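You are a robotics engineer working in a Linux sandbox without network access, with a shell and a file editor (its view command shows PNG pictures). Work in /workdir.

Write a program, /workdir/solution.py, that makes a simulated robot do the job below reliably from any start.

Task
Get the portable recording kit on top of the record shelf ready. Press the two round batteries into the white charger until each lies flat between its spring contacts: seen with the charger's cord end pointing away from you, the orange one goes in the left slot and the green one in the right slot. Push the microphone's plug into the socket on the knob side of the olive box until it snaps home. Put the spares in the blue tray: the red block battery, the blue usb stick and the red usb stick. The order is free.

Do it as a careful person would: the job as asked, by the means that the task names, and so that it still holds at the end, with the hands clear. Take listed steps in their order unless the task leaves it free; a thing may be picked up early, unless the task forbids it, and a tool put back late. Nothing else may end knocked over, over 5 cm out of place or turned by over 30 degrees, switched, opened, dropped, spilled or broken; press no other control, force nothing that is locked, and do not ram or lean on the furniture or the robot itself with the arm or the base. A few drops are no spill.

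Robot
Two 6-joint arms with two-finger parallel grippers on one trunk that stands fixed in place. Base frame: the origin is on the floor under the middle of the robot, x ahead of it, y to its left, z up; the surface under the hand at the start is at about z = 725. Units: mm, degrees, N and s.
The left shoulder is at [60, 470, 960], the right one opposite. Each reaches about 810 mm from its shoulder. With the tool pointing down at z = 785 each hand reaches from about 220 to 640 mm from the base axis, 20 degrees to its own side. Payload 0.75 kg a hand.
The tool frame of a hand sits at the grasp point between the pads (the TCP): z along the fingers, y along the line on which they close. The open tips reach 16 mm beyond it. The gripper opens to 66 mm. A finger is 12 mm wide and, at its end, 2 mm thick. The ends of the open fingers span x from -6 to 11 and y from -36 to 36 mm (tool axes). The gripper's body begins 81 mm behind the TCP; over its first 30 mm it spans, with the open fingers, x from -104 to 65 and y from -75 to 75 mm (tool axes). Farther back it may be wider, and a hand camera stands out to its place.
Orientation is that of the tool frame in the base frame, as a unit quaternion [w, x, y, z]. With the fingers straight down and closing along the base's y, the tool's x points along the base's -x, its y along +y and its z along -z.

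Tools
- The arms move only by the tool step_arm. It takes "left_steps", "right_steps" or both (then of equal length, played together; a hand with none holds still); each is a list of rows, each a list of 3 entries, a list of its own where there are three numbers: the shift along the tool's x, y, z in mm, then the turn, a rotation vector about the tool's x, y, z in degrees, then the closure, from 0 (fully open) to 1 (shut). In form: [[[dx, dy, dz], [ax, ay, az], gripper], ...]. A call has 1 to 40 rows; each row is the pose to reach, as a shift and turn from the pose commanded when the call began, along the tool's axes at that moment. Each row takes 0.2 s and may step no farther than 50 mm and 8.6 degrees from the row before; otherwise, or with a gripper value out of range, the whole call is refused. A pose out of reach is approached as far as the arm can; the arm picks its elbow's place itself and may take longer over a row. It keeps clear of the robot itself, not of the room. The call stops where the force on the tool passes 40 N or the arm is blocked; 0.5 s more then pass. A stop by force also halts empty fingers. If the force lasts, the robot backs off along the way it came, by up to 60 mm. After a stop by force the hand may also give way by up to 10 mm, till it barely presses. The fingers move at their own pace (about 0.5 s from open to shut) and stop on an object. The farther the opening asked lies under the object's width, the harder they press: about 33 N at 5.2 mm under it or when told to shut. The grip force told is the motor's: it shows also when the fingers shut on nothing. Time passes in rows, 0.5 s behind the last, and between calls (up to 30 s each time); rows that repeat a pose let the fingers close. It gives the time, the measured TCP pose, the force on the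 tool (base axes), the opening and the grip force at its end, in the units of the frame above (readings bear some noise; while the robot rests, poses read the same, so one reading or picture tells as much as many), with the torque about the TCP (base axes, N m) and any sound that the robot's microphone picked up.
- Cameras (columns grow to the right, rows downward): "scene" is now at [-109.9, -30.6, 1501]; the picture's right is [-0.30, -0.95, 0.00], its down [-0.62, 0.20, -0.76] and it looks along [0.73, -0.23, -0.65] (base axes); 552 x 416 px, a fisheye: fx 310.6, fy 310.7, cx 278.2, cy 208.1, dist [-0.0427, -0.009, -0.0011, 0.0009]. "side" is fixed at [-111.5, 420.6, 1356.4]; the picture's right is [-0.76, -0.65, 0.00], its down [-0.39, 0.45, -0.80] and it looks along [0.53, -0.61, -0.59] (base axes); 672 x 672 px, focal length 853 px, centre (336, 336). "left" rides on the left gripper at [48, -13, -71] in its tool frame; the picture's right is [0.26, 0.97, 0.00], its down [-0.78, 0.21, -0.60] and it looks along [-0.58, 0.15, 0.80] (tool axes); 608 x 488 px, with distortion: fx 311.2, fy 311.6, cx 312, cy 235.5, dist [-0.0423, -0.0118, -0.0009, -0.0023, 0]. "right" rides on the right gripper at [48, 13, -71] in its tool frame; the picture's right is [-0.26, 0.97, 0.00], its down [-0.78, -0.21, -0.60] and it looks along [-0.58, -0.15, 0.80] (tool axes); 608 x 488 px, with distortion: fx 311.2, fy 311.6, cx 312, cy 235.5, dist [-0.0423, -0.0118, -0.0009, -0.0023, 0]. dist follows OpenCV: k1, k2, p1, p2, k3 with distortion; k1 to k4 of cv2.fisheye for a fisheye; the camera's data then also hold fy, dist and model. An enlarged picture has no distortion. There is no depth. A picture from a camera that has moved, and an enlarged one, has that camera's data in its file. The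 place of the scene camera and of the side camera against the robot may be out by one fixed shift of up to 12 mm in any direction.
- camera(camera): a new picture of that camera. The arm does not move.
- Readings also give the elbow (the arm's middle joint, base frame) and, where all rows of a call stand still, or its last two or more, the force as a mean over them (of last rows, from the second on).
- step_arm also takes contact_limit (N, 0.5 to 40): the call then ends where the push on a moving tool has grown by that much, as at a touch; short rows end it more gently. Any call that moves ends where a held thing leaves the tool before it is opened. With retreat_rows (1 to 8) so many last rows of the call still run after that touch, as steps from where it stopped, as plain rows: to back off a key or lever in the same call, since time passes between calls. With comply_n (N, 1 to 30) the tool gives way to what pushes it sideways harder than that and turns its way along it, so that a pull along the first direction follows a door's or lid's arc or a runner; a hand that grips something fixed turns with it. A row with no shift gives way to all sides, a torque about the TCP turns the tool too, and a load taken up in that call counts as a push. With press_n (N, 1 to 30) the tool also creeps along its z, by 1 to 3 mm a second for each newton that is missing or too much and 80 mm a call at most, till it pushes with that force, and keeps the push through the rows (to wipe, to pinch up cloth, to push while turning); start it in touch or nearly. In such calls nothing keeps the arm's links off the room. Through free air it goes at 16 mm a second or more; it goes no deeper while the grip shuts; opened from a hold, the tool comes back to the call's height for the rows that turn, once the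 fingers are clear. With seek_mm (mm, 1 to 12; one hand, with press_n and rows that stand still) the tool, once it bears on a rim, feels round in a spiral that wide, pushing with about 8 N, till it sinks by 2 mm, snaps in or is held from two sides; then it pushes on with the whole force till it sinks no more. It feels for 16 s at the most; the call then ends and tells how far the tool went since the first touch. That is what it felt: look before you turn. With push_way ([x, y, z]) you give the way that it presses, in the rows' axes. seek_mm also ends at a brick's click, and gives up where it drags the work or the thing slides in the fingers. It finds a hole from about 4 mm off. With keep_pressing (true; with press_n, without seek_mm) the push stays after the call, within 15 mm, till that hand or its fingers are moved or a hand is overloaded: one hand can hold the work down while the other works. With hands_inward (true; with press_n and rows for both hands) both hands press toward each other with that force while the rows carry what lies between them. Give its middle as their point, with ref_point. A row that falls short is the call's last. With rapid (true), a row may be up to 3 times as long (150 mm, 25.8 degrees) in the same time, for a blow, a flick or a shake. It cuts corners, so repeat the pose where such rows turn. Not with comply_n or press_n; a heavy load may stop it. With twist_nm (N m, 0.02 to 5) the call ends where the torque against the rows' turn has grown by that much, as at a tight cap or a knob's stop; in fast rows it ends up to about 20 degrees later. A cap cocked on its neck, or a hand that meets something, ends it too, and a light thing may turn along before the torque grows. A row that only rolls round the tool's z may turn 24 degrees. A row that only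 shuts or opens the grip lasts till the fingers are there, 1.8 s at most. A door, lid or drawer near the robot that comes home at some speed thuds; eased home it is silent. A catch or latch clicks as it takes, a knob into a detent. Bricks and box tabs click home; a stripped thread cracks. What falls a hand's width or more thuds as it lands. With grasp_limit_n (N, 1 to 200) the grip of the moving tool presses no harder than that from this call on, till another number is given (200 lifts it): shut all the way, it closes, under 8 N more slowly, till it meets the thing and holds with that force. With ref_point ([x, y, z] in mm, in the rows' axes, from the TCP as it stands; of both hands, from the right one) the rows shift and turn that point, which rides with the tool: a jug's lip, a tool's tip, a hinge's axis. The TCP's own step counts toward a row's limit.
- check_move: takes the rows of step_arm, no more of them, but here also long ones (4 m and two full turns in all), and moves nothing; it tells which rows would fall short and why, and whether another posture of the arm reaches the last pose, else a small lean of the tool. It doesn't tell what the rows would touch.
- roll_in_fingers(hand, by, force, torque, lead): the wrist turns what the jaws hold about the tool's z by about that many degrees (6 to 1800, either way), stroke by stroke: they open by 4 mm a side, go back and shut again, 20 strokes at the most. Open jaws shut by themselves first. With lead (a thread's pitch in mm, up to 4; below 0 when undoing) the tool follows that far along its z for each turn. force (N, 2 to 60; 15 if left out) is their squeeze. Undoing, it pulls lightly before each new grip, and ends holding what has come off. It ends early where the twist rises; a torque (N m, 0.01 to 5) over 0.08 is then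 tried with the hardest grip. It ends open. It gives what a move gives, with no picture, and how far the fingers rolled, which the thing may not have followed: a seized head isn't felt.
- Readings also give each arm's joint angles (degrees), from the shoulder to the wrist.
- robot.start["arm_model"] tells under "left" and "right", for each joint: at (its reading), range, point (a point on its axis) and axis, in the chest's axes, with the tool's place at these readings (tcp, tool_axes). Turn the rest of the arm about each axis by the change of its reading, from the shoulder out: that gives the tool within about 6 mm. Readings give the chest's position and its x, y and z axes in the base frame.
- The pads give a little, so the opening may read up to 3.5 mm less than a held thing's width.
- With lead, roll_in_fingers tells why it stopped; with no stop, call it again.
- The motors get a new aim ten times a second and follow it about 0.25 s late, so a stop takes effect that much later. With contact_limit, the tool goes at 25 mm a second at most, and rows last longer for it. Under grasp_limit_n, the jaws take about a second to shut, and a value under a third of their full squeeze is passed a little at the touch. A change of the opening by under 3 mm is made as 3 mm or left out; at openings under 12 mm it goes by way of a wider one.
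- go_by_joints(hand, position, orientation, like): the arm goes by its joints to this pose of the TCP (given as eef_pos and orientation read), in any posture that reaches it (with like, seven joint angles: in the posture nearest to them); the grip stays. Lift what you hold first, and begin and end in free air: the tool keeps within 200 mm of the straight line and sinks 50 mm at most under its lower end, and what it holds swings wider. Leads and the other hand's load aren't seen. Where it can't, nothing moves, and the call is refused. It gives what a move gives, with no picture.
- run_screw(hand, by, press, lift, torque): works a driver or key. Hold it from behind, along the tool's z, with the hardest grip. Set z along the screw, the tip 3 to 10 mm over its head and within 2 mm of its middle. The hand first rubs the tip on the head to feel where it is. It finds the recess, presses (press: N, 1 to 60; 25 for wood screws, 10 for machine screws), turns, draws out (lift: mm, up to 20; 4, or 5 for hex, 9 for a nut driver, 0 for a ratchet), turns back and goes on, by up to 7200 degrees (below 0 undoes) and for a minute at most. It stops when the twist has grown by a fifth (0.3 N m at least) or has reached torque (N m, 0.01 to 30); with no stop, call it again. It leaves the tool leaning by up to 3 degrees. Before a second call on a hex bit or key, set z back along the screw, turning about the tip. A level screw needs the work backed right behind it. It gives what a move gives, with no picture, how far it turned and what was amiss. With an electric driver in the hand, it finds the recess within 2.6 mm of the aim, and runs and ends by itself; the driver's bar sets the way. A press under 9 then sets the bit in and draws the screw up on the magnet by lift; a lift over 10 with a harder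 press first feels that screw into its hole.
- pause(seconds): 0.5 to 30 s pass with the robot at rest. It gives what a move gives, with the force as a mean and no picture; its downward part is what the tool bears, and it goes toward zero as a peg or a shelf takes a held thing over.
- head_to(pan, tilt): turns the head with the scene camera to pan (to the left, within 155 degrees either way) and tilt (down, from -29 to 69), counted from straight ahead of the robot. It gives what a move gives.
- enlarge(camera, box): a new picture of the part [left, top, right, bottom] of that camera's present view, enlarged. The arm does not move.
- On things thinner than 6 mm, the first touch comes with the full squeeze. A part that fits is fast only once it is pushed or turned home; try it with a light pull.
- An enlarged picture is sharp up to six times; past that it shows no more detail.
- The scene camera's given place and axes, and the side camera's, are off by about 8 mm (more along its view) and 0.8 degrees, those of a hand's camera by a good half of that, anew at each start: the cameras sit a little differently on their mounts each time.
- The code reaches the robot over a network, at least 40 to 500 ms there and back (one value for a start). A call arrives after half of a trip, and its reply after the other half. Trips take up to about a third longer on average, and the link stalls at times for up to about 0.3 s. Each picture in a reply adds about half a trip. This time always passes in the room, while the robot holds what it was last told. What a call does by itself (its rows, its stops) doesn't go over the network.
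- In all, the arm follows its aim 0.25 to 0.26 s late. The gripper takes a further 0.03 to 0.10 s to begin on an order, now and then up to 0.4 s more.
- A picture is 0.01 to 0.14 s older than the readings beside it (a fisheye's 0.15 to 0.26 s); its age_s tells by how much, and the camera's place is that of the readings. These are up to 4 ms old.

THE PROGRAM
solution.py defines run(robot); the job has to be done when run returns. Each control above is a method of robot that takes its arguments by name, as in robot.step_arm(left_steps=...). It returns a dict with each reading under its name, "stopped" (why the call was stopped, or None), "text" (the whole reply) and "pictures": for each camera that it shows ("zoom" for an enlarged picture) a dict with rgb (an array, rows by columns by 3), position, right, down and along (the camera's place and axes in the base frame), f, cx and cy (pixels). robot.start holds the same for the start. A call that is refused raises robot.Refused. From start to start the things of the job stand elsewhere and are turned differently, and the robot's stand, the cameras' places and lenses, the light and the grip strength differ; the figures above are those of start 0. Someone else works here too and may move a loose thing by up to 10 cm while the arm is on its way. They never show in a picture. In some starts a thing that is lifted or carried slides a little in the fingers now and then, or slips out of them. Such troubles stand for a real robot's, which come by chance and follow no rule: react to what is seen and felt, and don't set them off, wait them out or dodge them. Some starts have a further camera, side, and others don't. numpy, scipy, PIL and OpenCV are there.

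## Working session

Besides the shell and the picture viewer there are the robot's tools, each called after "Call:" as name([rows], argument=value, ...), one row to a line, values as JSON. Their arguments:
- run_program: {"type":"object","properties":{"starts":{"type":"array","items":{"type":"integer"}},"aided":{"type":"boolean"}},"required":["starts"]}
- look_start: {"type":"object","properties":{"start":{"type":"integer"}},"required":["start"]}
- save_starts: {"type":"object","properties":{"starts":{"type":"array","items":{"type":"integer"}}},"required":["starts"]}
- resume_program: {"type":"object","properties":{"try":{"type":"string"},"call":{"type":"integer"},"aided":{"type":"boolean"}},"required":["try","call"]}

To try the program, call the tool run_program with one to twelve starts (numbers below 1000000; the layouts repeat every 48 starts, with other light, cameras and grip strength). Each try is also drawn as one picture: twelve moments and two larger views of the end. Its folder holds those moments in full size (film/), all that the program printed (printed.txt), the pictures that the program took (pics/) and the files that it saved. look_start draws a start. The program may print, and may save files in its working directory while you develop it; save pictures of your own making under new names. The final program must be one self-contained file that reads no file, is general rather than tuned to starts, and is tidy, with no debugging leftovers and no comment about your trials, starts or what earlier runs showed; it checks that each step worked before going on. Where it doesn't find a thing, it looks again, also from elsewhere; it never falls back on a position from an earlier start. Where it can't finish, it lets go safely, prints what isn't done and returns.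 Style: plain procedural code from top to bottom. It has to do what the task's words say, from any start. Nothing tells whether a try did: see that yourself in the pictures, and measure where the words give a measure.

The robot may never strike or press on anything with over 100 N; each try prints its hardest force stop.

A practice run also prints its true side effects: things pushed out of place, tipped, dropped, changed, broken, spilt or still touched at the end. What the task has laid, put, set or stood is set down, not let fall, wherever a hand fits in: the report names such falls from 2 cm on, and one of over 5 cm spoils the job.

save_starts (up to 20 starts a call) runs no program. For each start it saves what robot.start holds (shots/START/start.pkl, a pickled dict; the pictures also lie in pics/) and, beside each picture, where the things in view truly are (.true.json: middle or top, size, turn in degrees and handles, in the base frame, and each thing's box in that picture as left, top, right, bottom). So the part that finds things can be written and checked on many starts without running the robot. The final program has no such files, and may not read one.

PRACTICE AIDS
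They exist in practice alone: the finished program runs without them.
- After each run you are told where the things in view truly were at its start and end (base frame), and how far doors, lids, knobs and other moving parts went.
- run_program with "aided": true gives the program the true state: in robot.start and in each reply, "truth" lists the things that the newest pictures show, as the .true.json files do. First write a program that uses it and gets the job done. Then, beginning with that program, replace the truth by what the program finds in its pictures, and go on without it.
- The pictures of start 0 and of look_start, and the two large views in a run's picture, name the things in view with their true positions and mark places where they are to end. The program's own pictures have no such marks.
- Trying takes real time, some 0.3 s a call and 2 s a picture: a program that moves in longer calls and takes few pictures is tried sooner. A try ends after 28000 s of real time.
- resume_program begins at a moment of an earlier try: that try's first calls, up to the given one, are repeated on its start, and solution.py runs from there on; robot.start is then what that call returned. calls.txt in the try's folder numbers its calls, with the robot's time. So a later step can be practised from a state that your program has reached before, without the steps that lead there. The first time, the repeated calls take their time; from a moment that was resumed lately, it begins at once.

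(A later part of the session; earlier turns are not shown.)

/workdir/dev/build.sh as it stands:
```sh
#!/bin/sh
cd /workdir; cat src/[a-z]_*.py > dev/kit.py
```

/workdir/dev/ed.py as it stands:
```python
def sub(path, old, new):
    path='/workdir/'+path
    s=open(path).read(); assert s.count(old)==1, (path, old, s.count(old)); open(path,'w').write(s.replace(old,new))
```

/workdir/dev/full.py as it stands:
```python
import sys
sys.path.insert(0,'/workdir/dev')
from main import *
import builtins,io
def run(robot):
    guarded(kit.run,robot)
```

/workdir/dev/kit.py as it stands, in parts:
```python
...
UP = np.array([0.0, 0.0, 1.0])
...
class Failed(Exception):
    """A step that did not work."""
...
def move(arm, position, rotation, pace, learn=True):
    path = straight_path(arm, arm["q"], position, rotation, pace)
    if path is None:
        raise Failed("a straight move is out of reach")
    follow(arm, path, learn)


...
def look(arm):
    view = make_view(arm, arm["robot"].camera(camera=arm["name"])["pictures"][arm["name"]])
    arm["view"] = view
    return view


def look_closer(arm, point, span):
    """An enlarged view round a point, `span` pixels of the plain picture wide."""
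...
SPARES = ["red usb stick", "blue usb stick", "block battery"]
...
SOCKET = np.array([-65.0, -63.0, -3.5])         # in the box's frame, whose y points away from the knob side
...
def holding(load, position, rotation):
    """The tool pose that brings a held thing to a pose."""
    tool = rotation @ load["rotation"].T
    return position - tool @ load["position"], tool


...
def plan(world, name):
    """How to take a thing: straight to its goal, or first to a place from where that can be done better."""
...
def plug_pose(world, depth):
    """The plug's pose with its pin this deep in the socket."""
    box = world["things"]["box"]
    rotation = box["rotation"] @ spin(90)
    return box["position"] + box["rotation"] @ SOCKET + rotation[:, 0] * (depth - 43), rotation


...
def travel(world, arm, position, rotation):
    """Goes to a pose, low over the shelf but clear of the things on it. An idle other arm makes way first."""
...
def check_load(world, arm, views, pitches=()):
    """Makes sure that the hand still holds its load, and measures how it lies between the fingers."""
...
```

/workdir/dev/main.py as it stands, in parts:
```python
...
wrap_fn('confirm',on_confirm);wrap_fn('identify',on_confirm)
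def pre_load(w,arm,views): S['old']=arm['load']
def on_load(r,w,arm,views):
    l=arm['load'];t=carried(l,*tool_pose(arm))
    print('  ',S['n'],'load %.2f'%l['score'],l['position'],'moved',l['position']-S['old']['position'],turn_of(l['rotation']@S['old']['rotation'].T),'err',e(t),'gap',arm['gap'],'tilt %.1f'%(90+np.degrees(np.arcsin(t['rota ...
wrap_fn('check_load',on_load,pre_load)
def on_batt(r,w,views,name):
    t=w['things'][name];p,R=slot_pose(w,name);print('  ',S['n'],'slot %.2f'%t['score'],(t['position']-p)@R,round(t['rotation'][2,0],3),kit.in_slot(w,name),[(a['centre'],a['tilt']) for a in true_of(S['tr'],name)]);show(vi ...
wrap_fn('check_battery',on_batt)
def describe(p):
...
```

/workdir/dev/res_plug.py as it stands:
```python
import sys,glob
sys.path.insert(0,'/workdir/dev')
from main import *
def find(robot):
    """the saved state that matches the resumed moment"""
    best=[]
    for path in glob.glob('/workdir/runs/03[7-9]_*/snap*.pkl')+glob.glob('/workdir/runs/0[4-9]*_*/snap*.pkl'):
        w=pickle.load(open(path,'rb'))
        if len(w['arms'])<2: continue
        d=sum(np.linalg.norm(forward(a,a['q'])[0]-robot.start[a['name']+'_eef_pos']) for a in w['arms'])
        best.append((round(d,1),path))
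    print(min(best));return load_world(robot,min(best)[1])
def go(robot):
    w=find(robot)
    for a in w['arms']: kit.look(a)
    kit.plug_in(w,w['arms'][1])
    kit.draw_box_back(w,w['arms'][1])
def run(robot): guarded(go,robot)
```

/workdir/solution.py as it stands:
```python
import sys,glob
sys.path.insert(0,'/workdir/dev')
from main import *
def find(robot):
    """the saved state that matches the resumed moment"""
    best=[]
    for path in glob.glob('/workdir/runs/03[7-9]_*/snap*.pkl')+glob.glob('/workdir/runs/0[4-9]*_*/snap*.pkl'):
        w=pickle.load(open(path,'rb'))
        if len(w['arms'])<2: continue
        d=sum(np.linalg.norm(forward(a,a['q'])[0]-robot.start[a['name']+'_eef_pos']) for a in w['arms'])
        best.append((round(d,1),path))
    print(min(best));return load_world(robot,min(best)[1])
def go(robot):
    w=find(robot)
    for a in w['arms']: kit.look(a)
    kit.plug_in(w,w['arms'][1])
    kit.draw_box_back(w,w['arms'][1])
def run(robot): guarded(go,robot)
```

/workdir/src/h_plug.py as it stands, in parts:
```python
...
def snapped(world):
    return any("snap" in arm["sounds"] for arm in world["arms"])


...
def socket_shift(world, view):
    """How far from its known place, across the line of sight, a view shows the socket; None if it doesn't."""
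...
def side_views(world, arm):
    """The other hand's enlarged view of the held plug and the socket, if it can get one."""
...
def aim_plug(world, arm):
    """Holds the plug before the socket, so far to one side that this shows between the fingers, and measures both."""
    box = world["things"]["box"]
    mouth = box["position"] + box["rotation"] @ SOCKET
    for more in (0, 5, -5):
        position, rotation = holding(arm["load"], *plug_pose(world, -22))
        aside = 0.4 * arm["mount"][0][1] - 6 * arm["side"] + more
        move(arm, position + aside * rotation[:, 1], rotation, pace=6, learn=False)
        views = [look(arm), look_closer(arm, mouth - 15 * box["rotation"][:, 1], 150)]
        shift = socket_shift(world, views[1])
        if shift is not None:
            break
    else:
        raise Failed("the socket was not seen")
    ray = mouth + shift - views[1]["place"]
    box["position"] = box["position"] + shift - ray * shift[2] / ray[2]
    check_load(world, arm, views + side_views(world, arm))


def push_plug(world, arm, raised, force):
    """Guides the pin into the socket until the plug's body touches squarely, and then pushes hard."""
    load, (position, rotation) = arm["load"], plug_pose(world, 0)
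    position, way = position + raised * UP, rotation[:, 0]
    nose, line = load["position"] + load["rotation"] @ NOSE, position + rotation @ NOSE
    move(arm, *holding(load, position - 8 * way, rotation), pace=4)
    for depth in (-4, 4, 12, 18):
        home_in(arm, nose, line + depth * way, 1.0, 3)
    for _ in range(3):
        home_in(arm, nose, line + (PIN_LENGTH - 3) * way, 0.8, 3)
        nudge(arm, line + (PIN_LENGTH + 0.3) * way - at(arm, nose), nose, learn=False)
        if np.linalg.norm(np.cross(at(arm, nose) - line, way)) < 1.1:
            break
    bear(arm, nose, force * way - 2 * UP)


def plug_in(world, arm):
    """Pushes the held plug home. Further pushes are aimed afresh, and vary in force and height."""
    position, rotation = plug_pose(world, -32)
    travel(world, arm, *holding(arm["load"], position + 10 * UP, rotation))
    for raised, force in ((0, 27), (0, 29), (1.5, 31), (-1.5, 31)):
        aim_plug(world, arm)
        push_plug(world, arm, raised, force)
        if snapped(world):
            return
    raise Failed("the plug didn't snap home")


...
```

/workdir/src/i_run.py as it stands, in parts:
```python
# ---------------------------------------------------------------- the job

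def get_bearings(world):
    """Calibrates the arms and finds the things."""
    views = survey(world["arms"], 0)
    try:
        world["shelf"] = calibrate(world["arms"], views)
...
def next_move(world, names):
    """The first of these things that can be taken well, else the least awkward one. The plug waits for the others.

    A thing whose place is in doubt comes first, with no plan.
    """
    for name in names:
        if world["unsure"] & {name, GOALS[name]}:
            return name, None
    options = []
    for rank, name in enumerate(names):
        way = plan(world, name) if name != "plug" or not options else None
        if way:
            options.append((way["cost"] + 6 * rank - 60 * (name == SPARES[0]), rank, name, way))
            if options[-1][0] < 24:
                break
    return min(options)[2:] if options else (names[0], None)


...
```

```bash
cd /workdir/dev && python3 - <<'EOF'
from ed import sub
sub('src/i_run.py','''    for rank, name in enumerate(names):
        way = plan(world, name) if name != "plug" or not options else None
        if way:
            options.append((way["cost"] + 6 * rank - 60 * (name == SPARES[0]), rank, name, way))
            if options[-1][0] < 24:
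                break
    return min(options)[2:] if options else (names[0], None)
''','''    for name in names:
        way = plan(world, name) if name != "plug" or not options else None
        if way:
            options.append((way["cost"] + WAITING.get(name, 0), name, way))
            if options[-1][0] < 28:
                break
    return min(options)[1:] if options else (names[0], None)
''')
sub('src/i_run.py','''# ---------------------------------------------------------------- the job
''','''# ---------------------------------------------------------------- the job

# The red stick goes first while the tray is empty. The tall block battery would stand in the hand's way there.
WAITING = {"red usb stick": -60, "block battery": 45}

''')
sub('src/h_plug.py','''    """Holds the plug before the socket, so far to one side that this shows between the fingers, and measures both."""
    box = world["things"]["box"]
    mouth = box["position"] + box["rotation"] @ SOCKET
    for more in (0, 5, -5):
        position, rotation = holding(arm["load"], *plug_pose(world, -22))
        aside = 0.4 * arm["mount"][0][1] - 6 * arm["side"] + more
        move(arm, position + aside * rotation[:, 1], rotation, pace=6, learn=False)
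        views = [look(arm), look_closer(arm, mouth - 15 * box["rotation"][:, 1], 150)]
        shift = socket_shift(world, views[1])
        if shift is not None:
            break
    else:
        raise Failed("the socket was not seen")
    ray = mouth + shift - views[1]["place"]
    box["position"] = box["position"] + shift - ray * shift[2] / ray[2]
    check_load(world, arm, views + side_views(world, arm))
''','''    """Measures the socket from where it shows beside the fingers, and then the plug, held just before it."""
    box = world["things"]["box"]
    mouth = box["position"] + box["rotation"] @ SOCKET
    for depth, aside in ((18, 27), (10, 40)):
        position, rotation = plug_pose(world, depth)
        travel(world, arm, *holding(arm["load"], position + rotation @ [0, aside * arm["side"], 55], rotation))
        view = look_closer(arm, mouth, 100)
        shift = socket_shift(world, view)
        if shift is not None:
            break
    else:
        raise Failed("the socket was not seen")
    ray = mouth + shift - view["place"]
    box["position"] = box["position"] + shift - ray * shift[2] / ray[2]
    travel(world, arm, *holding(arm["load"], *plug_pose(world, -22)))
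    check_load(world, arm, [look(arm)] + side_views(world, arm), (-12, 12))
''')
sub('src/h_plug.py','''def push_plug(world, arm, raised, force):''','''def push_plug(world, arm, bias, force):''')
sub('src/h_plug.py','''position + raised * UP, rotation[:, 0]''','''position + rotation @ bias, rotation[:, 0]''')
sub('src/h_plug.py','''    """Pushes the held plug home. Further pushes are aimed afresh, and vary in force and height."""
    position, rotation = plug_pose(world, -32)
    travel(world, arm, *holding(arm["load"], position + 10 * UP, rotation))
    for raised, force in ((0, 27), (0, 29), (1.5, 31), (-1.5, 31)):
        aim_plug(world, arm)
        push_plug(world, arm, raised, force)
        if snapped(world):
            return
''','''    """Pushes the held plug home. Further pushes are aimed afresh, and vary a little in force and place."""
    for bias, force in ((0, 27), (0, 29), (1.1, 31), (-1.1, 31)):
        aim_plug(world, arm)
        push_plug(world, arm, np.array([0, -arm["side"], 1]) * bias, force)
        if snapped(world):
            return
        move(arm, *holding(arm["load"], *plug_pose(world, -22)), pace=6, learn=False)
''')
sub('dev/main.py','def pre_load(w,arm,views):','def pre_load(w,arm,views,*a):')
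sub('dev/main.py','def on_load(r,w,arm,views):','def on_load(r,w,arm,views,*a):')
sub('dev/main.py','''def on_batt(r,w,views,name):
''','''def on_batt(r,w,views,name):
    if not r: return
''')
EOF
cd /workdir && sh dev/build.sh && cp dev/res_plug.py solution.py && python3 -c "
import sys; sys.path.insert(0,'dev'); import kit, main"; ls runs | tail -12; grep -n "plug_in" runs/041_start*/printed.txt runs/037_start*/printed.txt
```

```text
035_start0
036_start0
037_start14
037_start5
037_start9
038_start5
039_start14
040_start14
041_start10
041_start25
041_start26
041_start34
runs/041_start10/printed.txt:91:   332 plug_in
runs/041_start25/printed.txt:47:   206 plug_in
runs/041_start26/printed.txt:101:   394 plug_in
runs/041_start26/printed.txt:112:   438 plug_in
runs/041_start26/printed.txt:123:   480 plug_in
runs/041_start26/printed.txt:134:   520 plug_in
runs/041_start26/printed.txt:145:   564 plug_in
runs/041_start34/printed.txt:55:   255 plug_in
runs/037_start14/printed.txt:50:   221 plug_in
runs/037_start5/printed.txt:42:   193 plug_in
runs/037_start5/printed.txt:51:   229 plug_in
runs/037_start5/printed.txt:60:   266 plug_in
runs/037_start5/printed.txt:69:   303 plug_in
runs/037_start5/printed.txt:78:   339 plug_in
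runs/037_start9/printed.txt:42:   193 plug_in
```

Call:
resume_program(try="041_start26", call=394, aided=true)

```text
start 26: the program ran to its end; ended at 1032 s after 41 calls; force stops 1, the hardest at 40 N; side effects: none; picture: runs/042_start26/film.png
truly, at the start (base frame, mm): rechargeable battery middle [338.0, -21.0, 732.0], turned 178.0 degrees; first charger slot top [499.0, -7.0, 743.0], turned 90.0 degrees; rechargeable battery middle [312.0, 126.0, 732.0], turned -104.0 degrees; second charger slot top [461.0, -7.0, 743.0], turned 90.0 degrees; usb stick middle [401.0, 190.0, 729.0], turned 90.0 degrees; blue battery tray middle [506.0, 224.0, 732.0], turned -94.0 degrees; usb stick middle [621.0, 120.0, 729.0], turned 90.0 degrees; block battery middle [378.0, 148.0, 749.0], turned 30.0 degrees; microphone plug middle [408.0, -150.0, 731.0], turned 90.0 degrees; interface input socket middle [507.0, -114.0, 748.0], turned -90.0 degrees; interface gain knob middle [499.0, -150.0, 748.0], turned to 135.0 degrees (shut 0.0, open 270.0); battery charger middle [480.0, 0.0, 739.0], turned 180.0 degrees; interface volume knob middle [499.0, -230.0, 753.0], turned to 135.0 degrees (shut 0.0, open 270.0); microphone cord middle [469.0, -272.0, 742.0]; olive audio interface middle [570.0, -180.0, 751.0], turned -90.0 degrees; charger mains cord middle [592.0, -65.0, 729.0]
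truly, at the end (base frame, mm): rechargeable battery middle [489.0, -6.0, 750.0], turned -90.0 degrees; first charger slot top [490.0, -4.0, 743.0], turned 90.0 degrees; rechargeable battery middle [451.0, -3.0, 750.0], turned -90.0 degrees; second charger slot top [452.0, -4.0, 743.0], turned 90.0 degrees; usb stick middle [484.0, 244.0, 733.0], turned -169.0 degrees; blue battery tray middle [501.0, 227.0, 732.0], turned -95.0 degrees; usb stick middle [505.0, 196.0, 733.0], turned 84.0 degrees; block battery middle [515.0, 268.0, 753.0], turned -5.0 degrees; microphone plug middle [488.0, -119.0, 747.0], turned -86.0 degrees; interface input socket middle [508.0, -118.0, 747.0], turned -86.0 degrees; olive audio interface middle [575.0, -180.0, 751.0], turned -86.0 degrees; interface gain knob middle [502.0, -154.0, 747.0], turned to 135.0 degrees (shut 0.0, open 270.0); interface volume knob middle [507.0, -234.0, 752.0], turned to 135.0 degrees (shut 0.0, open 270.0); charger mains cord middle [588.0, -63.0, 729.0]; microphone cord middle [451.0, -283.0, 740.0]; battery charger middle [471.0, 3.0, 739.0], turned 180.0 degrees
truly, parts that move: interface gain knob turns from 0 (shut) to 270 (open) degrees: 135 at the start, 135 to 135 on the way, 135 at the end; interface volume knob turns from 0 (shut) to 270 (open) degrees: 135 at the start, 135 to 135 on the way, 135 at the end
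(np.float64(4.8), '/workdir/runs/041_start26/snap394.pkl')
   396 plug_in
   399 shift right [0.53 1.7  0.28]
   404 shift left [ 0.72  0.56 -0.13]
   404 load 0.33 [ 0.27 -0.21 14.32] moved [ 0.18 -0.21 -0.89] [ 0.05 -2.5   0.33] err [-2.5  -1.63  2.   -0.8 ] gap 10.5 tilt 92.4 [90]
   404 socket [ 565.71 -117.85  747.94] [([571.0, -114.0, 747.0], -88.0, 90)]
   423 push [ 564.31 -116.29  748.27] [([550.0, -114.0, 749.0], -88.0, 87), ([571.0, -113.0, 748.0], -89.0, 89)]
   # 424 step_arm stopped in row 4 (right hand): the force on the tool passed its limit at 40 snap [ 546. -107.  765.] [14. 12. -1.] [ 40.  58.   0.  53. -10.  58.  42.] 5
   425 pushed [ 566.38 -117.51  748.15] [([552.0, -115.0, 749.0], -89.0, 88), ([572.0, -115.0, 748.0], -90.0, 89)]
   435 see box True 0.80 0.16 [ 569.79 -185.45  751.44] [-5.21 -5.45  0.44 -0.83]
   435 plug sits 0.39 [-0.83 -4.3   0.97 -0.57] True
t 1031.1
calls 435 real 244
```

```bash
cd /workdir && cp dev/full.py solution.py
```

```text
(no output)
```

Call:
run_program(starts=[10,26,6,15], aided=true)

```text
start 10: the program ran to its end; ended at 610 s after 267 calls; force stops 1, the hardest at 40 N; side effects: none; picture: runs/043_start10/film.png
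truly, at the start (base frame, mm): rechargeable battery middle [395.0, -60.0, 732.0], turned 19.0 degrees; first charger slot top [499.0, -57.0, 743.0], turned 90.0 degrees; rechargeable battery middle [353.0, -114.0, 732.0], turned -23.0 degrees; second charger slot top [461.0, -57.0, 743.0], turned 90.0 degrees; usb stick middle [401.0, 140.0, 729.0], turned 90.0 degrees; blue battery tray middle [541.0, 188.0, 732.0], turned -4.0 degrees; usb stick middle [621.0, 70.0, 729.0], turned 90.0 degrees; block battery middle [401.0, 65.0, 749.0], turned 177.0 degrees; microphone plug middle [408.0, -200.0, 731.0], turned 90.0 degrees; interface input socket middle [507.0, -164.0, 748.0], turned -90.0 degrees; interface gain knob middle [499.0, -200.0, 748.0], turned to 135.0 degrees (shut 0.0, open 270.0); interface volume knob middle [499.0, -280.0, 753.0], turned to 135.0 degrees (shut 0.0, open 270.0); microphone cord middle [469.0, -322.0, 742.0]; olive audio interface middle [570.0, -230.0, 751.0], turned -90.0 degrees; battery charger middle [480.0, -50.0, 739.0], turned 180.0 degrees; charger mains cord middle [592.0, -115.0, 729.0]
truly, at the end (base frame, mm): rechargeable battery middle [496.0, -60.0, 750.0], turned 92.0 degrees; first charger slot top [496.0, -60.0, 743.0], turned 91.0 degrees; rechargeable battery middle [459.0, -60.0, 750.0], turned -89.0 degrees; second charger slot top [458.0, -60.0, 743.0], turned 91.0 degrees; usb stick middle [578.0, 185.0, 733.0], turned -5.0 degrees; blue battery tray middle [543.0, 187.0, 732.0], turned -5.0 degrees; usb stick middle [514.0, 187.0, 733.0], turned -2.0 degrees; block battery middle [548.0, 199.0, 753.0], turned -94.0 degrees; microphone plug middle [487.0, -162.0, 748.0], turned -87.0 degrees; interface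 input socket middle [507.0, -161.0, 748.0], turned -87.0 degrees; microphone cord middle [452.0, -328.0, 740.0]; headphones middle [500.0, 410.0, 762.0], turned 90.0 degrees; interface volume knob middle [505.0, -278.0, 752.0], turned to 135.0 degrees (shut 0.0, open 270.0); interface gain knob middle [501.0, -198.0, 748.0], turned to 135.0 degrees (shut 0.0, open 270.0); microphone middle [571.0, -465.0, 744.0], turned 87.0 degrees; olive audio interface middle [574.0, -224.0, 751.0], turned -87.0 degrees
truly, parts that move: interface gain knob turns from 0 (shut) to 270 (open) degrees: 135 at the start, 135 to 135 on the way, 135 at the end; interface volume knob turns from 0 (shut) to 270 (open) degrees: 135 at the start, 135 to 135 on the way, 135 at the end
0.19 [546.24 190.08 732.03] [3.24 3.08 0.03 0.27]
   166 see blue usb stick True 0.81 0.17 [581.8  187.71 733.03] [ 3.8   2.71  0.03 -0.46]
166 t 373.9 BRING block battery l c0 y179 l8 g32 
   169 see block battery True 0.67 0.27 [404.67  67.56 747.53] [ 3.67  2.56 -1.47  4.46]
   177 load 0.79 [ 6.25 -0.13 20.25] moved [ 0.57 -0.13  0.7 ] [-0.03 -0.39 -0.07] err [ 3.72  2.53 -3.25 -1.64] gap 16.6 tilt 90.1 
   177 see tray True 0.74 0.18 [546.24 190.08 732.03] [3.24 3.08 0.03 0.27]
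   189 see tray True 0.94 0.16 [546.42 190.21 732.03] [3.42 3.21 0.03 0.25]
   189 see block battery True 0.77 0.14 [551.99 202.79 751.53] [ 3.99  3.79 -1.47  3.18]
189 t 422.1 BRING plug r c3 y-179 l15 g26 
   194 see box True 0.73 0.16 [ 572.71 -228.42  751.03] [2.71 1.58 0.03 0.01]
   213 see box True 0.66 0.16 [ 636.72 -225.54  751.03] [ 1.72  1.46  0.03 -0.4 ]
213 t 481.3 BRING plug r c3 y-179 l15 g26 
   216 see plug True 0.71 0.41 [ 413.36 -197.86  731.03] [5.36 2.14 0.03 0.41]
   221 plug_in
   224 shift right [0.38 1.29 0.21]
   229 shift left [ 0.02  0.32 -0.64]
   229 load 0.51 [-0.2   0.07 14.43] moved [-1.31  0.07  0.28] [ 0.   -1.53  0.02] err [ 3.54  3.5   3.16 -0.42] gap 10.6 tilt 91.4 [90]
   229 socket [ 572.48 -161.01  747.53] [([571.0, -163.0, 747.0], -88.0, 90)]
   243 push [ 569.21 -160.7   747.17] [([550.0, -163.0, 747.0], -88.0, 88), ([571.0, -163.0, 747.0], -88.0, 90)]
   # 244 step_arm stopped in row 4 (right hand): the force on the tool passed its limit at 40 snap [ 548. -160.  762.] [12.  8. -0.] [ 35.  53.   0.  65. -10.  52.  40.] 5
   245 pushed [ 572.31 -158.74  748.37] [([552.0, -161.0, 748.0], -90.0, 89), ([572.0, -161.0, 748.0], -90.0, 89)]
   255 see box True 0.57 0.16 [ 574.63 -222.82  751.03] [ 0.63  1.18  0.03 -0.18]
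   255 plug sits 0.44 [ 5.32  3.27 -0.42  0.38] True
   259 see charger True 0.79 0.10 [480.21 -50.39 739.53] [ 3.21  2.61  0.53 -0.72]
   259 slot 0.67 [-0.04  0.86  0.01] -0.0 True [([496.0, -60.0, 750.0], 1), ([459.0, -60.0, 750.0], 0)]
   259 slot 0.87 [0.69 1.16 0.01] -0.0 True [([496.0, -60.0, 750.0], 1), ([459.0, -60.0, 750.0], 0)]
   265 see tray True 0.95 0.18 [546.23 189.9  732.03] [3.23 2.9  0.03 0.17]
   265 see red usb stick True 0.96 0.14 [517.61 189.79 733.03] [ 3.61  2.79  0.03 -0.13]
   265 see blue usb stick True 0.65 0.19 [581.97 187.75 733.03] [3.97 2.75 0.03 0.26]
   265 see block battery True 0.83 0.14 [551.76 202.59 751.53] [ 3.76  3.59 -1.47 -3.14]
The recording kit is ready.
t 609.8
calls 267 real 974

start 26: the program ran to its end; ended at 619 s after 275 calls; force stops 0; side effects: none; picture: runs/043_start26/film.png
truly, at the start (base frame, mm): rechargeable battery middle [338.0, -21.0, 732.0], turned 178.0 degrees; first charger slot top [499.0, -7.0, 743.0], turned 90.0 degrees; rechargeable battery middle [312.0, 126.0, 732.0], turned -104.0 degrees; second charger slot top [461.0, -7.0, 743.0], turned 90.0 degrees; usb stick middle [401.0, 190.0, 729.0], turned 90.0 degrees; blue battery tray middle [506.0, 224.0, 732.0], turned -94.0 degrees; usb stick middle [621.0, 120.0, 729.0], turned 90.0 degrees; block battery middle [378.0, 148.0, 749.0], turned 30.0 degrees; microphone plug middle [408.0, -150.0, 731.0], turned 90.0 degrees; interface input socket middle [507.0, -114.0, 748.0], turned -90.0 degrees; interface gain knob middle [499.0, -150.0, 748.0], turned to 135.0 degrees (shut 0.0, open 270.0); battery charger middle [480.0, 0.0, 739.0], turned 180.0 degrees; interface volume knob middle [499.0, -230.0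, 753.0], turned to 135.0 degrees (shut 0.0, open 270.0); microphone cord middle [469.0, -272.0, 742.0]; olive audio interface middle [570.0, -180.0, 751.0], turned -90.0 degrees; charger mains cord middle [592.0, -65.0, 729.0]
truly, at the end (base frame, mm): rechargeable battery middle [495.0, -11.0, 750.0], turned -89.0 degrees; first charger slot top [495.0, -11.0, 743.0], turned 91.0 degrees; rechargeable battery middle [458.0, -11.0, 750.0], turned -90.0 degrees; second charger slot top [458.0, -11.0, 743.0], turned 91.0 degrees; usb stick middle [506.0, 187.0, 733.0], turned -94.0 degrees; blue battery tray middle [509.0, 223.0, 732.0], turned -93.0 degrees; usb stick middle [512.0, 257.0, 733.0], turned 87.0 degrees; block battery middle [492.0, 224.0, 753.0], turned 101.0 degrees; microphone plug middle [488.0, -120.0, 747.0], turned -87.0 degrees; interface input socket middle [508.0, -119.0, 747.0], turned -87.0 degrees; microphone cord middle [451.0, -283.0, 740.0]; headphones middle [500.0, 460.0, 762.0], turned 90.0 degrees; interface volume knob middle [505.0, -235.0, 752.0], turned to 135.0 degrees (shut 0.0, open 270.0); microphone middle [571.0, -415.0, 744.0], turned 87.0 degrees; interface gain knob middle [501.0, -155.0, 747.0], turned to 135.0 degrees (shut 0.0, open 270.0); olive audio interface middle [574.0, -182.0, 751.0], turned -87.0 degrees
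truly, parts that move: interface gain knob turns from 0 (shut) to 270 (open) degrees: 135 at the start, 135 to 135 on the way, 135 at the end; interface volume knob turns from 0 (shut) to 270 (open) degrees: 135 at the start, 135 to 135 on the way, 135 at the end
0.62 -0.51]
   160 see charger True 0.80 0.13 [475.07  -6.73 739.62] [-0.93 -2.73  0.62 -0.86]
   160 slot 0.51 [-0.35  0.26 -0.01] 0.0 True [([495.0, -11.0, 750.0], 30), ([458.0, -11.0, 750.0], 1)]
160 t 354.4 BRING block battery l c0 y27 l8 g32 
   165 see block battery True 0.79 0.29 [377.66 145.16 747.62] [-0.34 -2.84 -1.38  1.81]
   176 load 0.81 [ 6.88 -0.14 19.63] moved [ 1.7  -0.14  0.99] [ 0.07  0.78 -0.13] err [-1.48 -3.22 -2.83  0.38] gap 16.3 tilt 89.0 
   176 see tray True 0.55 0.18 [507.6  219.6  732.12] [-1.4  -3.4   0.12 -0.78]
   188 see tray True 0.85 0.19 [507.84 219.68 732.12] [-1.16 -3.32  0.12 -0.54]
   188 see block battery True 0.68 0.16 [490.57 221.47 751.62] [-1.43 -2.53 -1.38 -0.47]
188 t 414.6 BRING plug r c2 y-180 l15 g26 
   193 see box True 0.71 0.18 [ 565.11 -183.37  751.12] [-4.89 -3.37  0.12 -0.33]
   214 see box True 0.81 0.15 [ 630.   -181.13  751.12] [-5.   -4.13  0.12 -0.56]
214 t 477.0 BRING plug r c2 y-180 l15 g26 
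   218 see plug True 0.65 0.37 [ 405.75 -151.56  731.12] [-2.25 -1.56  0.12  0.56]
   225 plug_in
   228 shift right [0.41 0.86 0.33]
   233 shift left [ 0.72  0.76 -0.53]
   233 load 0.65 [ 0.15 -0.   13.25] moved [0. 0. 0.] [0. 0. 0.] err [-1.93  0.49  3.94 -0.47] gap 10.5 tilt 90.0 [91]
   233 socket [ 566.03 -116.83  747.62] [([571.0, -113.0, 747.0], -88.0, 90)]
   252 push [ 565.19 -115.56  748.1 ] [([550.0, -114.0, 748.0], -88.0, 90), ([571.0, -113.0, 748.0], -89.0, 90)]
   # 253 step_arm None snap [ 546. -106.  765.] [-25.   6.   0.] [ 40.  57.   0.  56. -13.  53.  45.] 5
   254 pushed [ 567.46 -115.47  748.54] [([552.0, -114.0, 749.0], -90.0, 89), ([572.0, -114.0, 749.0], -90.0, 89)]
   263 see box True 0.80 0.16 [ 568.7  -187.09  751.12] [-5.3  -5.09  0.12 -0.83]
   263 plug sits 0.37 [-0.81 -3.41  0.65 -0.32] True
   267 see charger True 0.84 0.11 [475.07  -6.36 739.62] [-0.93 -2.36  0.62 -0.78]
   267 slot 0.56 [ 0.    0.33 -0.01] 0.0 True [([495.0, -11.0, 750.0], 30), ([458.0, -11.0, 750.0], 1)]
   267 slot 0.86 [-0.07  0.72  0.  ] -0.0 True [([495.0, -11.0, 750.0], 30), ([458.0, -11.0, 750.0], 1)]
   273 see tray True 0.92 0.16 [507.55 219.1  732.12] [-1.45 -3.9   0.12 -0.81]
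   273 see red usb stick True 0.87 0.15 [511.04 253.81 733.12] [-0.96 -3.19  0.12 -0.47]
   273 see blue usb stick True 0.83 0.15 [505.18 184.   733.12] [-0.82 -3.    0.12 -0.15]
   273 see block battery True 0.83 0.13 [490.94 221.23 751.62] [-1.06 -2.77 -1.38  1.24]
The recording kit is ready.
t 618.4
calls 275 real 974

start 6: the program ran to its end; ended at 583 s after 263 calls; force stops 1, the hardest at 40 N; side effects: none; picture: runs/043_start6/film.png
truly, at the start (base frame, mm): rechargeable battery middle [285.0, 9.0, 732.0], turned 108.0 degrees; first charger slot top [449.0, -7.0, 743.0], turned 90.0 degrees; rechargeable battery middle [336.0, 44.0, 732.0], turned -68.0 degrees; second charger slot top [411.0, -7.0, 743.0], turned 90.0 degrees; usb stick middle [351.0, 190.0, 729.0], turned 90.0 degrees; blue battery tray middle [521.0, 251.0, 732.0], turned 31.0 degrees; usb stick middle [571.0, 120.0, 729.0], turned 90.0 degrees; block battery middle [383.0, 234.0, 749.0], turned 164.0 degrees; microphone plug middle [358.0, -150.0, 731.0], turned 90.0 degrees; interface input socket middle [457.0, -114.0, 748.0], turned -90.0 degrees; headphones middle [450.0, 460.0, 762.0], turned 90.0 degrees; battery charger middle [430.0, 0.0, 739.0], turned 180.0 degrees; interface gain knob middle [449.0, -150.0, 748.0], turned to 135.0 degrees (shut 0.0, open 270.0); interface volume knob middle [449.0, -230.0, 753.0], turned to 135.0 degrees (shut 0.0, open 270.0); olive audio interface middle [520.0, -180.0, 751.0], turned -90.0 degrees; microphone cord middle [419.0, -272.0, 742.0]
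truly, at the end (base frame, mm): rechargeable battery middle [449.0, -15.0, 750.0], turned 89.0 degrees; first charger slot top [450.0, -14.0, 743.0], turned 89.0 degrees; rechargeable battery middle [414.0, -13.0, 750.0], turned 89.0 degrees; second charger slot top [413.0, -13.0, 743.0], turned 89.0 degrees; usb stick middle [495.0, 230.0, 733.0], turned 31.0 degrees; blue battery tray middle [527.0, 248.0, 732.0], turned 31.0 degrees; usb stick middle [557.0, 268.0, 733.0], turned 32.0 degrees; block battery middle [532.0, 239.0, 753.0], turned 76.0 degrees; microphone plug middle [439.0, -112.0, 748.0], turned -88.0 degrees; interface input socket middle [459.0, -111.0, 748.0], turned -88.0 degrees; microphone cord middle [402.0, -278.0, 740.0]; headphones middle [450.0, 460.0, 762.0], turned 90.0 degrees; interface volume knob middle [455.0, -228.0, 752.0], turned to 135.0 degrees (shut 0.0, open 270.0); microphone middle [521.0, -415.0, 744.0], turned 87.0 degrees; interface gain knob middle [452.0, -148.0, 748.0], turned to 135.0 degrees (shut 0.0, open 270.0); olive audio interface middle [524.0, -175.0, 751.0], turned -88.0 degrees
truly, parts that move: interface gain knob turns from 0 (shut) to 270 (open) degrees: 135 at the start, 135 to 135 on the way, 135 at the end; interface volume knob turns from 0 (shut) to 270 (open) degrees: 135 at the start, 135 to 135 on the way, 135 at the end
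16  0.09 -0.29  0.47]
   161 see blue usb stick True 0.81 0.22 [497.7  230.65 732.71] [ 2.7   0.65 -0.29 -1.1 ]
161 t 352.9 BRING block battery l c0 y-14 l8 g32 
   164 see block battery True 0.90 0.23 [386.25 235.01 747.21] [ 3.25  1.01 -1.79  1.26]
   171 load 0.80 [ 5.33  0.11 18.97] moved [-0.25  0.11  0.39] [-0.3  -2.44 -0.02] err [ 3.56  0.64 -2.4   0.48] gap 16.3 tilt 88.0 
   171 see tray True 0.77 0.17 [529.16 249.1  731.71] [ 2.16  0.1  -0.29  0.47]
   182 see tray True 0.88 0.17 [529.44 249.24 731.71] [ 2.44  1.24 -0.29  0.36]
   182 see block battery True 0.84 0.13 [535.62 239.16 751.21] [ 3.62  0.16 -1.79  1.86]
182 t 394.9 BRING plug r c2 y-179 l15 g26 
   187 see box True 0.85 0.15 [ 522.01 -180.32  750.71] [ 2.01 -0.32 -0.29  0.2 ]
   208 see box True 0.81 0.14 [ 586.09 -175.81  750.71] [ 1.09  0.19 -0.29 -0.34]
208 t 455.0 BRING plug r c2 y-179 l15 g26 
   212 see plug True 0.64 0.40 [ 362.71 -149.07  730.71] [ 4.71  0.93 -0.29  1.49]
   219 plug_in
   222 shift right [0.23 0.83 0.1 ]
   227 shift left [ 0.63  0.8  -0.73]
   227 load 0.53 [ 0.08  0.05 14.06] moved [-0.33  0.05 -0.32] [-0.04  2.06 -0.14] err [ 3.25  0.91  2.25 -0.31] gap 10.5 tilt 87.7 [90]
   227 socket [ 521.54 -111.81  747.21] [([521.0, -112.0, 747.0], -88.0, 90)]
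   239 push [ 519.46 -111.7   746.5 ] [([499.0, -112.0, 747.0], -89.0, 92), ([521.0, -112.0, 747.0], -88.0, 90)]
   # 240 step_arm stopped in row 5 (right hand): the force on the tool passed its limit at 40 snap [ 499. -115.  762.] [ 1.  0. -2.] [ 42.  49.   0.  73. -13.  47.  52.] 5
   241 pushed [ 522.84 -110.42  748.89] [([502.0, -111.0, 749.0], -90.0, 89), ([522.0, -111.0, 748.0], -90.0, 89)]
   251 see box True 0.61 0.16 [ 525.41 -175.01  750.71] [ 1.41 -0.01 -0.29  0.44]
   251 plug sits 0.58 [ 5.53  1.41 -0.75  0.47] True
   255 see charger True 0.80 0.10 [434.62  -6.64 739.21] [ 2.62  0.36  0.21 -0.41]
   255 slot 0.64 [ 0.16 -1.07 -0.03] -0.0 True [([449.0, -15.0, 750.0], 29), ([414.0, -13.0, 750.0], 3)]
   255 slot 0.91 [-0.65  0.93  0.01] 0.0 True [([449.0, -15.0, 750.0], 29), ([414.0, -13.0, 750.0], 3)]
   261 see tray True 0.90 0.17 [529.21 249.07 731.71] [ 2.21  1.07 -0.29  0.28]
   261 see red usb stick True 0.75 0.18 [560.55 268.94 732.71] [ 3.55  0.94 -0.29  0.49]
   261 see blue usb stick True 0.90 0.15 [497.84 230.95 732.71] [ 2.84  0.95 -0.29  0.23]
   261 see block battery True 0.87 0.14 [536.19 239.25 751.21] [ 4.19  0.25 -1.79  0.24]
The recording kit is ready.
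t 583.1
calls 263 real 903

start 15: the program ran to its end; ended at 595 s after 270 calls; force stops 0; side effects: none; picture: runs/043_start15/film.png
truly, at the start (base frame, mm): rechargeable battery middle [330.0, -55.0, 732.0], turned -47.0 degrees; first charger slot top [449.0, -7.0, 743.0], turned 90.0 degrees; rechargeable battery middle [276.0, 16.0, 732.0], turned -50.0 degrees; second charger slot top [411.0, -7.0, 743.0], turned 90.0 degrees; usb stick middle [351.0, 190.0, 729.0], turned 90.0 degrees; blue battery tray middle [430.0, 281.0, 732.0], turned 14.0 degrees; usb stick middle [571.0, 120.0, 729.0], turned 90.0 degrees; block battery middle [276.0, 159.0, 749.0], turned 43.0 degrees; microphone plug middle [358.0, -150.0, 731.0], turned 90.0 degrees; interface input socket middle [457.0, -114.0, 748.0], turned -90.0 degrees; interface gain knob middle [449.0, -150.0, 748.0], turned to 135.0 degrees (shut 0.0, open 270.0); battery charger middle [430.0, 0.0, 739.0], turned 180.0 degrees; interface volume knob middle [449.0, -230.0, 753.0], turned to 135.0 degrees (shut 0.0, open 270.0); olive audio interface middle [520.0, -180.0, 751.0], turned -90.0 degrees; microphone cord middle [419.0, -272.0, 742.0]; charger mains cord middle [542.0, -65.0, 729.0]
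truly, at the end (base frame, mm): rechargeable battery middle [447.0, -8.0, 750.0], turned -91.0 degrees; first charger slot top [447.0, -8.0, 743.0], turned 90.0 degrees; rechargeable battery middle [410.0, -8.0, 750.0], turned -90.0 degrees; second charger slot top [409.0, -8.0, 743.0], turned 90.0 degrees; usb stick middle [398.0, 273.0, 733.0], turned -167.0 degrees; blue battery tray middle [433.0, 280.0, 732.0], turned 14.0 degrees; usb stick middle [469.0, 290.0, 733.0], turned 14.0 degrees; block battery middle [435.0, 269.0, 753.0], turned -136.0 degrees; microphone plug middle [439.0, -116.0, 747.0], turned -87.0 degrees; interface input socket middle [459.0, -115.0, 747.0], turned -87.0 degrees; microphone cord middle [401.0, -281.0, 740.0]; headphones middle [450.0, 460.0, 762.0], turned 90.0 degrees; interface volume knob middle [456.0, -231.0, 752.0], turned to 135.0 degrees (shut 0.0, open 270.0); microphone middle [521.0, -415.0, 744.0], turned 87.0 degrees; interface gain knob middle [452.0, -151.0, 747.0], turned to 135.0 degrees (shut 0.0, open 270.0); olive audio interface middle [525.0, -177.0, 751.0], turned -87.0 degrees
truly, parts that move: interface gain knob turns from 0 (shut) to 270 (open) degrees: 135 at the start, 135 to 135 on the way, 135 at the end; interface volume knob turns from 0 (shut) to 270 (open) degrees: 135 at the start, 135 to 135 on the way, 135 at the end
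.35 -1.38 -0.16]
   154 see tray True 0.83 0.18 [429.94 282.94 730.62] [-3.06  2.94 -1.38  0.18]
   154 see blue usb stick True 0.91 0.15 [394.93 275.36 731.62] [-3.07  2.36 -1.38  0.34]
154 t 332.1 BRING block battery l c0 y44 l8 g32 
   157 see block battery True 0.71 0.27 [273.87 160.13 746.12] [-2.13  1.13 -2.88  2.04]
   171 load 0.75 [ 6.54  0.15 19.9 ] moved [-0.04  0.15 -0.22] [-0.21 -0.54  0.14] err [-2.9   2.45 -3.79  1.  ] gap 16.3 tilt 89.5 
   171 see tray True 0.72 0.17 [429.94 282.95 730.62] [-3.06  2.95 -1.38  0.18]
   184 see tray True 0.93 0.16 [429.44 283.53 730.62] [-3.56  3.53 -1.38 -0.04]
   184 see block battery True 0.87 0.13 [432.38 271.47 750.12] [-2.62  2.47 -2.88  2.63]
184 t 397.0 BRING plug r c2 y-178 l15 g26 
   189 see box True 0.79 0.16 [ 518.98 -178.87  749.62] [-1.02  1.13 -1.38  0.85]
   210 see box True 0.79 0.14 [ 583.35 -172.55  749.62] [-1.65  2.45 -1.38 -0.01]
210 t 458.0 BRING plug r c2 y-178 l15 g26 
   214 see plug True 0.63 0.40 [ 358.81 -148.93  729.62] [ 0.81  1.07 -1.38  0.33]
   221 plug_in
   224 shift right [-0.14  1.06 -0.4 ]
   229 shift left [-0.05  0.11 -0.31]
   229 load 0.52 [-0.52  0.03 14.7 ] moved [ 0.35  0.03 -0.28] [-0.    0.54 -0.02] err [-1.29  3.81  1.46  0.95] gap 10.6 tilt 89.1 [90]
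   229 socket [ 517.69 -108.78  746.12] [([521.0, -111.0, 747.0], -88.0, 90)]
   248 push [ 515.47 -108.46  744.49] [([499.0, -112.0, 746.0], -89.0, 90), ([520.0, -112.0, 747.0], -88.0, 90)]
   # 249 step_arm None snap [ 498. -115.  761.] [-21.  10.  -3.] [ 42.  50.   0.  71. -11.  49.  49.] 5
   250 pushed [ 518.78 -107.44  745.91] [([503.0, -111.0, 747.0], -90.0, 90), ([522.0, -111.0, 747.0], -90.0, 90)]
   259 see box True 0.64 0.16 [ 522.71 -176.75  749.62] [-2.29  0.25 -1.38  0.26]
   259 plug sits 0.68 [ 1.44  2.93 -0.79  0.7 ] True
   264 see charger True 0.83 0.10 [426.65   0.53 738.12] [-1.35  1.53 -0.88  0.14]
   264 slot 0.62 [ 0.41  0.32 -0.  ] -0.0 True [([447.0, -8.0, 750.0], 9), ([410.0, -8.0, 750.0], 0)]
   264 slot 0.93 [0.46 0.35 0.02] 0.0 True [([447.0, -8.0, 750.0], 9), ([410.0, -8.0, 750.0], 0)]
   268 see tray True 0.92 0.17 [429.36 283.02 730.62] [-3.64  3.02 -1.38  0.08]
   268 see red usb stick True 0.90 0.14 [466.21 292.33 731.62] [-2.79  2.33 -1.38 -0.33]
   268 see blue usb stick True 0.95 0.15 [394.73 275.12 731.62] [-3.27  2.12 -1.38  0.7 ]
   268 see block battery True 0.82 0.14 [432.07 271.24 750.12] [-2.93  2.24 -2.88  0.71]
The recording kit is ready.
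t 594.8
calls 270 real 943
```

View /workdir/runs/043_start26/film.png

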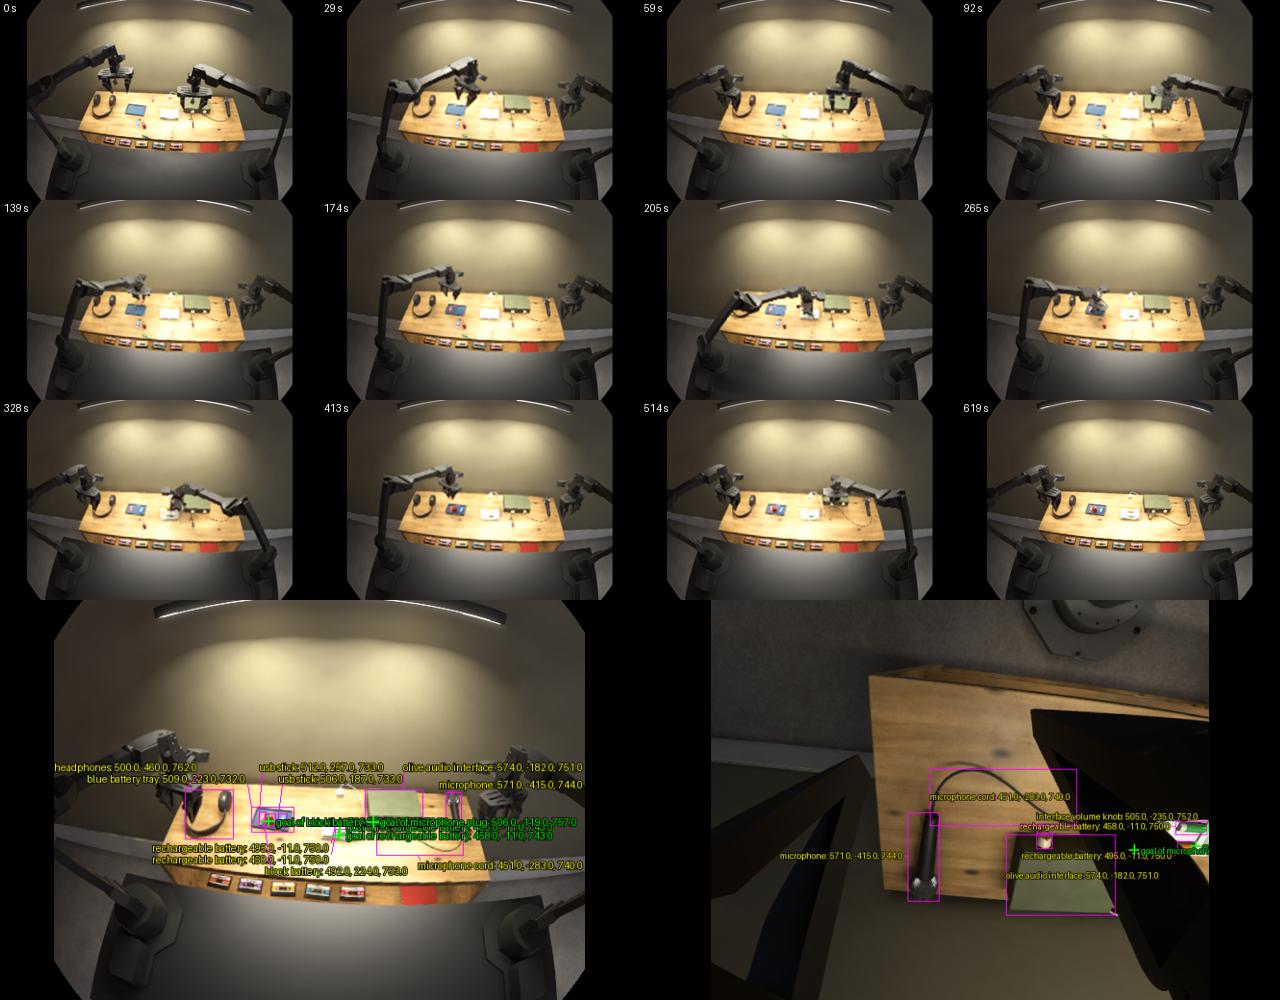

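```bash
cd /workdir && for s in 10 26 6 15; do echo == $s; grep -v "see \|load \|shift\|slot" runs/043_start$s/printed.txt | cut -c1-170; done; awk 'length>120{print FILENAME": "FNR": "length}' src/*.py; python3 -m pyflakes dev/kit.py 2>&1 | head
```

```text
== 10
calibration: 56 pairs of views agree within 0.24 mm
calibration: 184 pairs of views agree within 0.18 mm
calibration: 179 pairs of views agree within 0.17 mm
49 t 102.4 BRING red usb stick l c39 y-9 l40 g35 
72 t 174.5 BRING orange battery r c26 y19 l8 g28 
   83 seat_battery
103 t 236.2 BRING green battery r c16 y-24 l8 g28 
   111 seat_battery
134 t 296.5 BRING blue usb stick l c7 y-0 l15 g32 
166 t 373.9 BRING block battery l c0 y179 l8 g32 
189 t 422.1 BRING plug r c3 y-179 l15 g26 
213 t 481.3 BRING plug r c3 y-179 l15 g26 
   221 plug_in
   229 socket [ 572.48 -161.01  747.53] [([571.0, -163.0, 747.0], -88.0, 90)]
   243 push [ 569.21 -160.7   747.17] [([550.0, -163.0, 747.0], -88.0, 88), ([571.0, -163.0, 747.0], -88.0, 90)]
   # 244 step_arm stopped in row 4 (right hand): the force on the tool passed its limit at 40 snap [ 548. -160.  762.] [12.  8. -0.] [ 35.  53.   0.  65. -10.  52.  40.] 
   245 pushed [ 572.31 -158.74  748.37] [([552.0, -161.0, 748.0], -90.0, 89), ([572.0, -161.0, 748.0], -90.0, 89)]
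   255 plug sits 0.44 [ 5.32  3.27 -0.42  0.38] True
The recording kit is ready.
t 609.8
calls 267 real 974
== 26
calibration: 55 pairs of views agree within 0.22 mm
calibration: 183 pairs of views agree within 0.19 mm
calibration: 179 pairs of views agree within 0.18 mm
49 t 105.8 BRING red usb stick l c23 y0 l35 g32 
the red usb stick has been moved
52 t 133.9 BRING red usb stick l c7 y-8 l15 g32 
74 t 173.7 BRING green battery l c24 y-105 l25 g28 
   85 seat_battery
105 t 232.2 BRING blue usb stick l c19 y180 l25 g26 
130 t 291.8 BRING orange battery r c29 y-3 l15 g28 
   140 seat_battery
160 t 354.4 BRING block battery l c0 y27 l8 g32 
188 t 414.6 BRING plug r c2 y-180 l15 g26 
214 t 477.0 BRING plug r c2 y-180 l15 g26 
   225 plug_in
   233 socket [ 566.03 -116.83  747.62] [([571.0, -113.0, 747.0], -88.0, 90)]
   252 push [ 565.19 -115.56  748.1 ] [([550.0, -114.0, 748.0], -88.0, 90), ([571.0, -113.0, 748.0], -89.0, 90)]
   # 253 step_arm None snap [ 546. -106.  765.] [-25.   6.   0.] [ 40.  57.   0.  56. -13.  53.  45.] 5
   254 pushed [ 567.46 -115.47  748.54] [([552.0, -114.0, 749.0], -90.0, 89), ([572.0, -114.0, 749.0], -90.0, 89)]
   263 plug sits 0.37 [-0.81 -3.41  0.65 -0.32] True
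The recording kit is ready.
t 618.4
calls 275 real 974
== 6
calibration: 57 pairs of views agree within 0.22 mm
calibration: 189 pairs of views agree within 0.20 mm
calibration: 185 pairs of views agree within 0.19 mm
49 t 102.8 BRING red usb stick l c15 y0 l30 g32 
73 t 173.5 BRING orange battery l c24 y-72 l25 g28 
   83 seat_battery
105 t 228.4 BRING green battery r c18 y110 l8 g28 
   116 seat_battery
137 t 299.1 BRING blue usb stick l c11 y-0 l20 g32 
161 t 352.9 BRING block battery l c0 y-14 l8 g32 
182 t 394.9 BRING plug r c2 y-179 l15 g26 
208 t 455.0 BRING plug r c2 y-179 l15 g26 
   219 plug_in
   227 socket [ 521.54 -111.81  747.21] [([521.0, -112.0, 747.0], -88.0, 90)]
   239 push [ 519.46 -111.7   746.5 ] [([499.0, -112.0, 747.0], -89.0, 92), ([521.0, -112.0, 747.0], -88.0, 90)]
   # 240 step_arm stopped in row 5 (right hand): the force on the tool passed its limit at 40 snap [ 499. -115.  762.] [ 1.  0. -2.] [ 42.  49.   0.  73. -13.  47.  52.] 
   241 pushed [ 522.84 -110.42  748.89] [([502.0, -111.0, 749.0], -90.0, 89), ([522.0, -111.0, 748.0], -90.0, 89)]
   251 plug sits 0.58 [ 5.53  1.41 -0.75  0.47] True
The recording kit is ready.
t 583.1
calls 263 real 903
== 15
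calibration: 56 pairs of views agree within 0.29 mm
calibration: 179 pairs of views agree within 0.26 mm
calibration: 176 pairs of views agree within 0.24 mm
49 t 103.8 BRING red usb stick l c15 y1 l30 g32 
71 t 174.3 BRING orange battery l c20 y-46 l25 g28 
   81 seat_battery
103 t 233.1 BRING green battery l c16 y-50 l15 g28 
   113 seat_battery
131 t 283.6 BRING blue usb stick l c6 y-0 l8 g32 
154 t 332.1 BRING block battery l c0 y44 l8 g32 
184 t 397.0 BRING plug r c2 y-178 l15 g26 
210 t 458.0 BRING plug r c2 y-178 l15 g26 
   221 plug_in
   229 socket [ 517.69 -108.78  746.12] [([521.0, -111.0, 747.0], -88.0, 90)]
   248 push [ 515.47 -108.46  744.49] [([499.0, -112.0, 746.0], -89.0, 90), ([520.0, -112.0, 747.0], -88.0, 90)]
   # 249 step_arm None snap [ 498. -115.  761.] [-21.  10.  -3.] [ 42.  50.   0.  71. -11.  49.  49.] 5
   250 pushed [ 518.78 -107.44  745.91] [([503.0, -111.0, 747.0], -90.0, 90), ([522.0, -111.0, 747.0], -90.0, 90)]
   259 plug sits 0.68 [ 1.44  2.93 -0.79  0.7 ] True
The recording kit is ready.
t 594.8
calls 270 real 943
src/e_see.py: 38: 121
src/e_see.py: 46: 121
src/e_see.py: 161: 133
src/e_see.py: 178: 122
src/e_see.py: 216: 128
src/e_see.py: 219: 127
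src/e_see.py: 225: 121
src/f_plan.py: 84: 130
src/g_act.py: 109: 125
python3.13: No module named pyflakes
```

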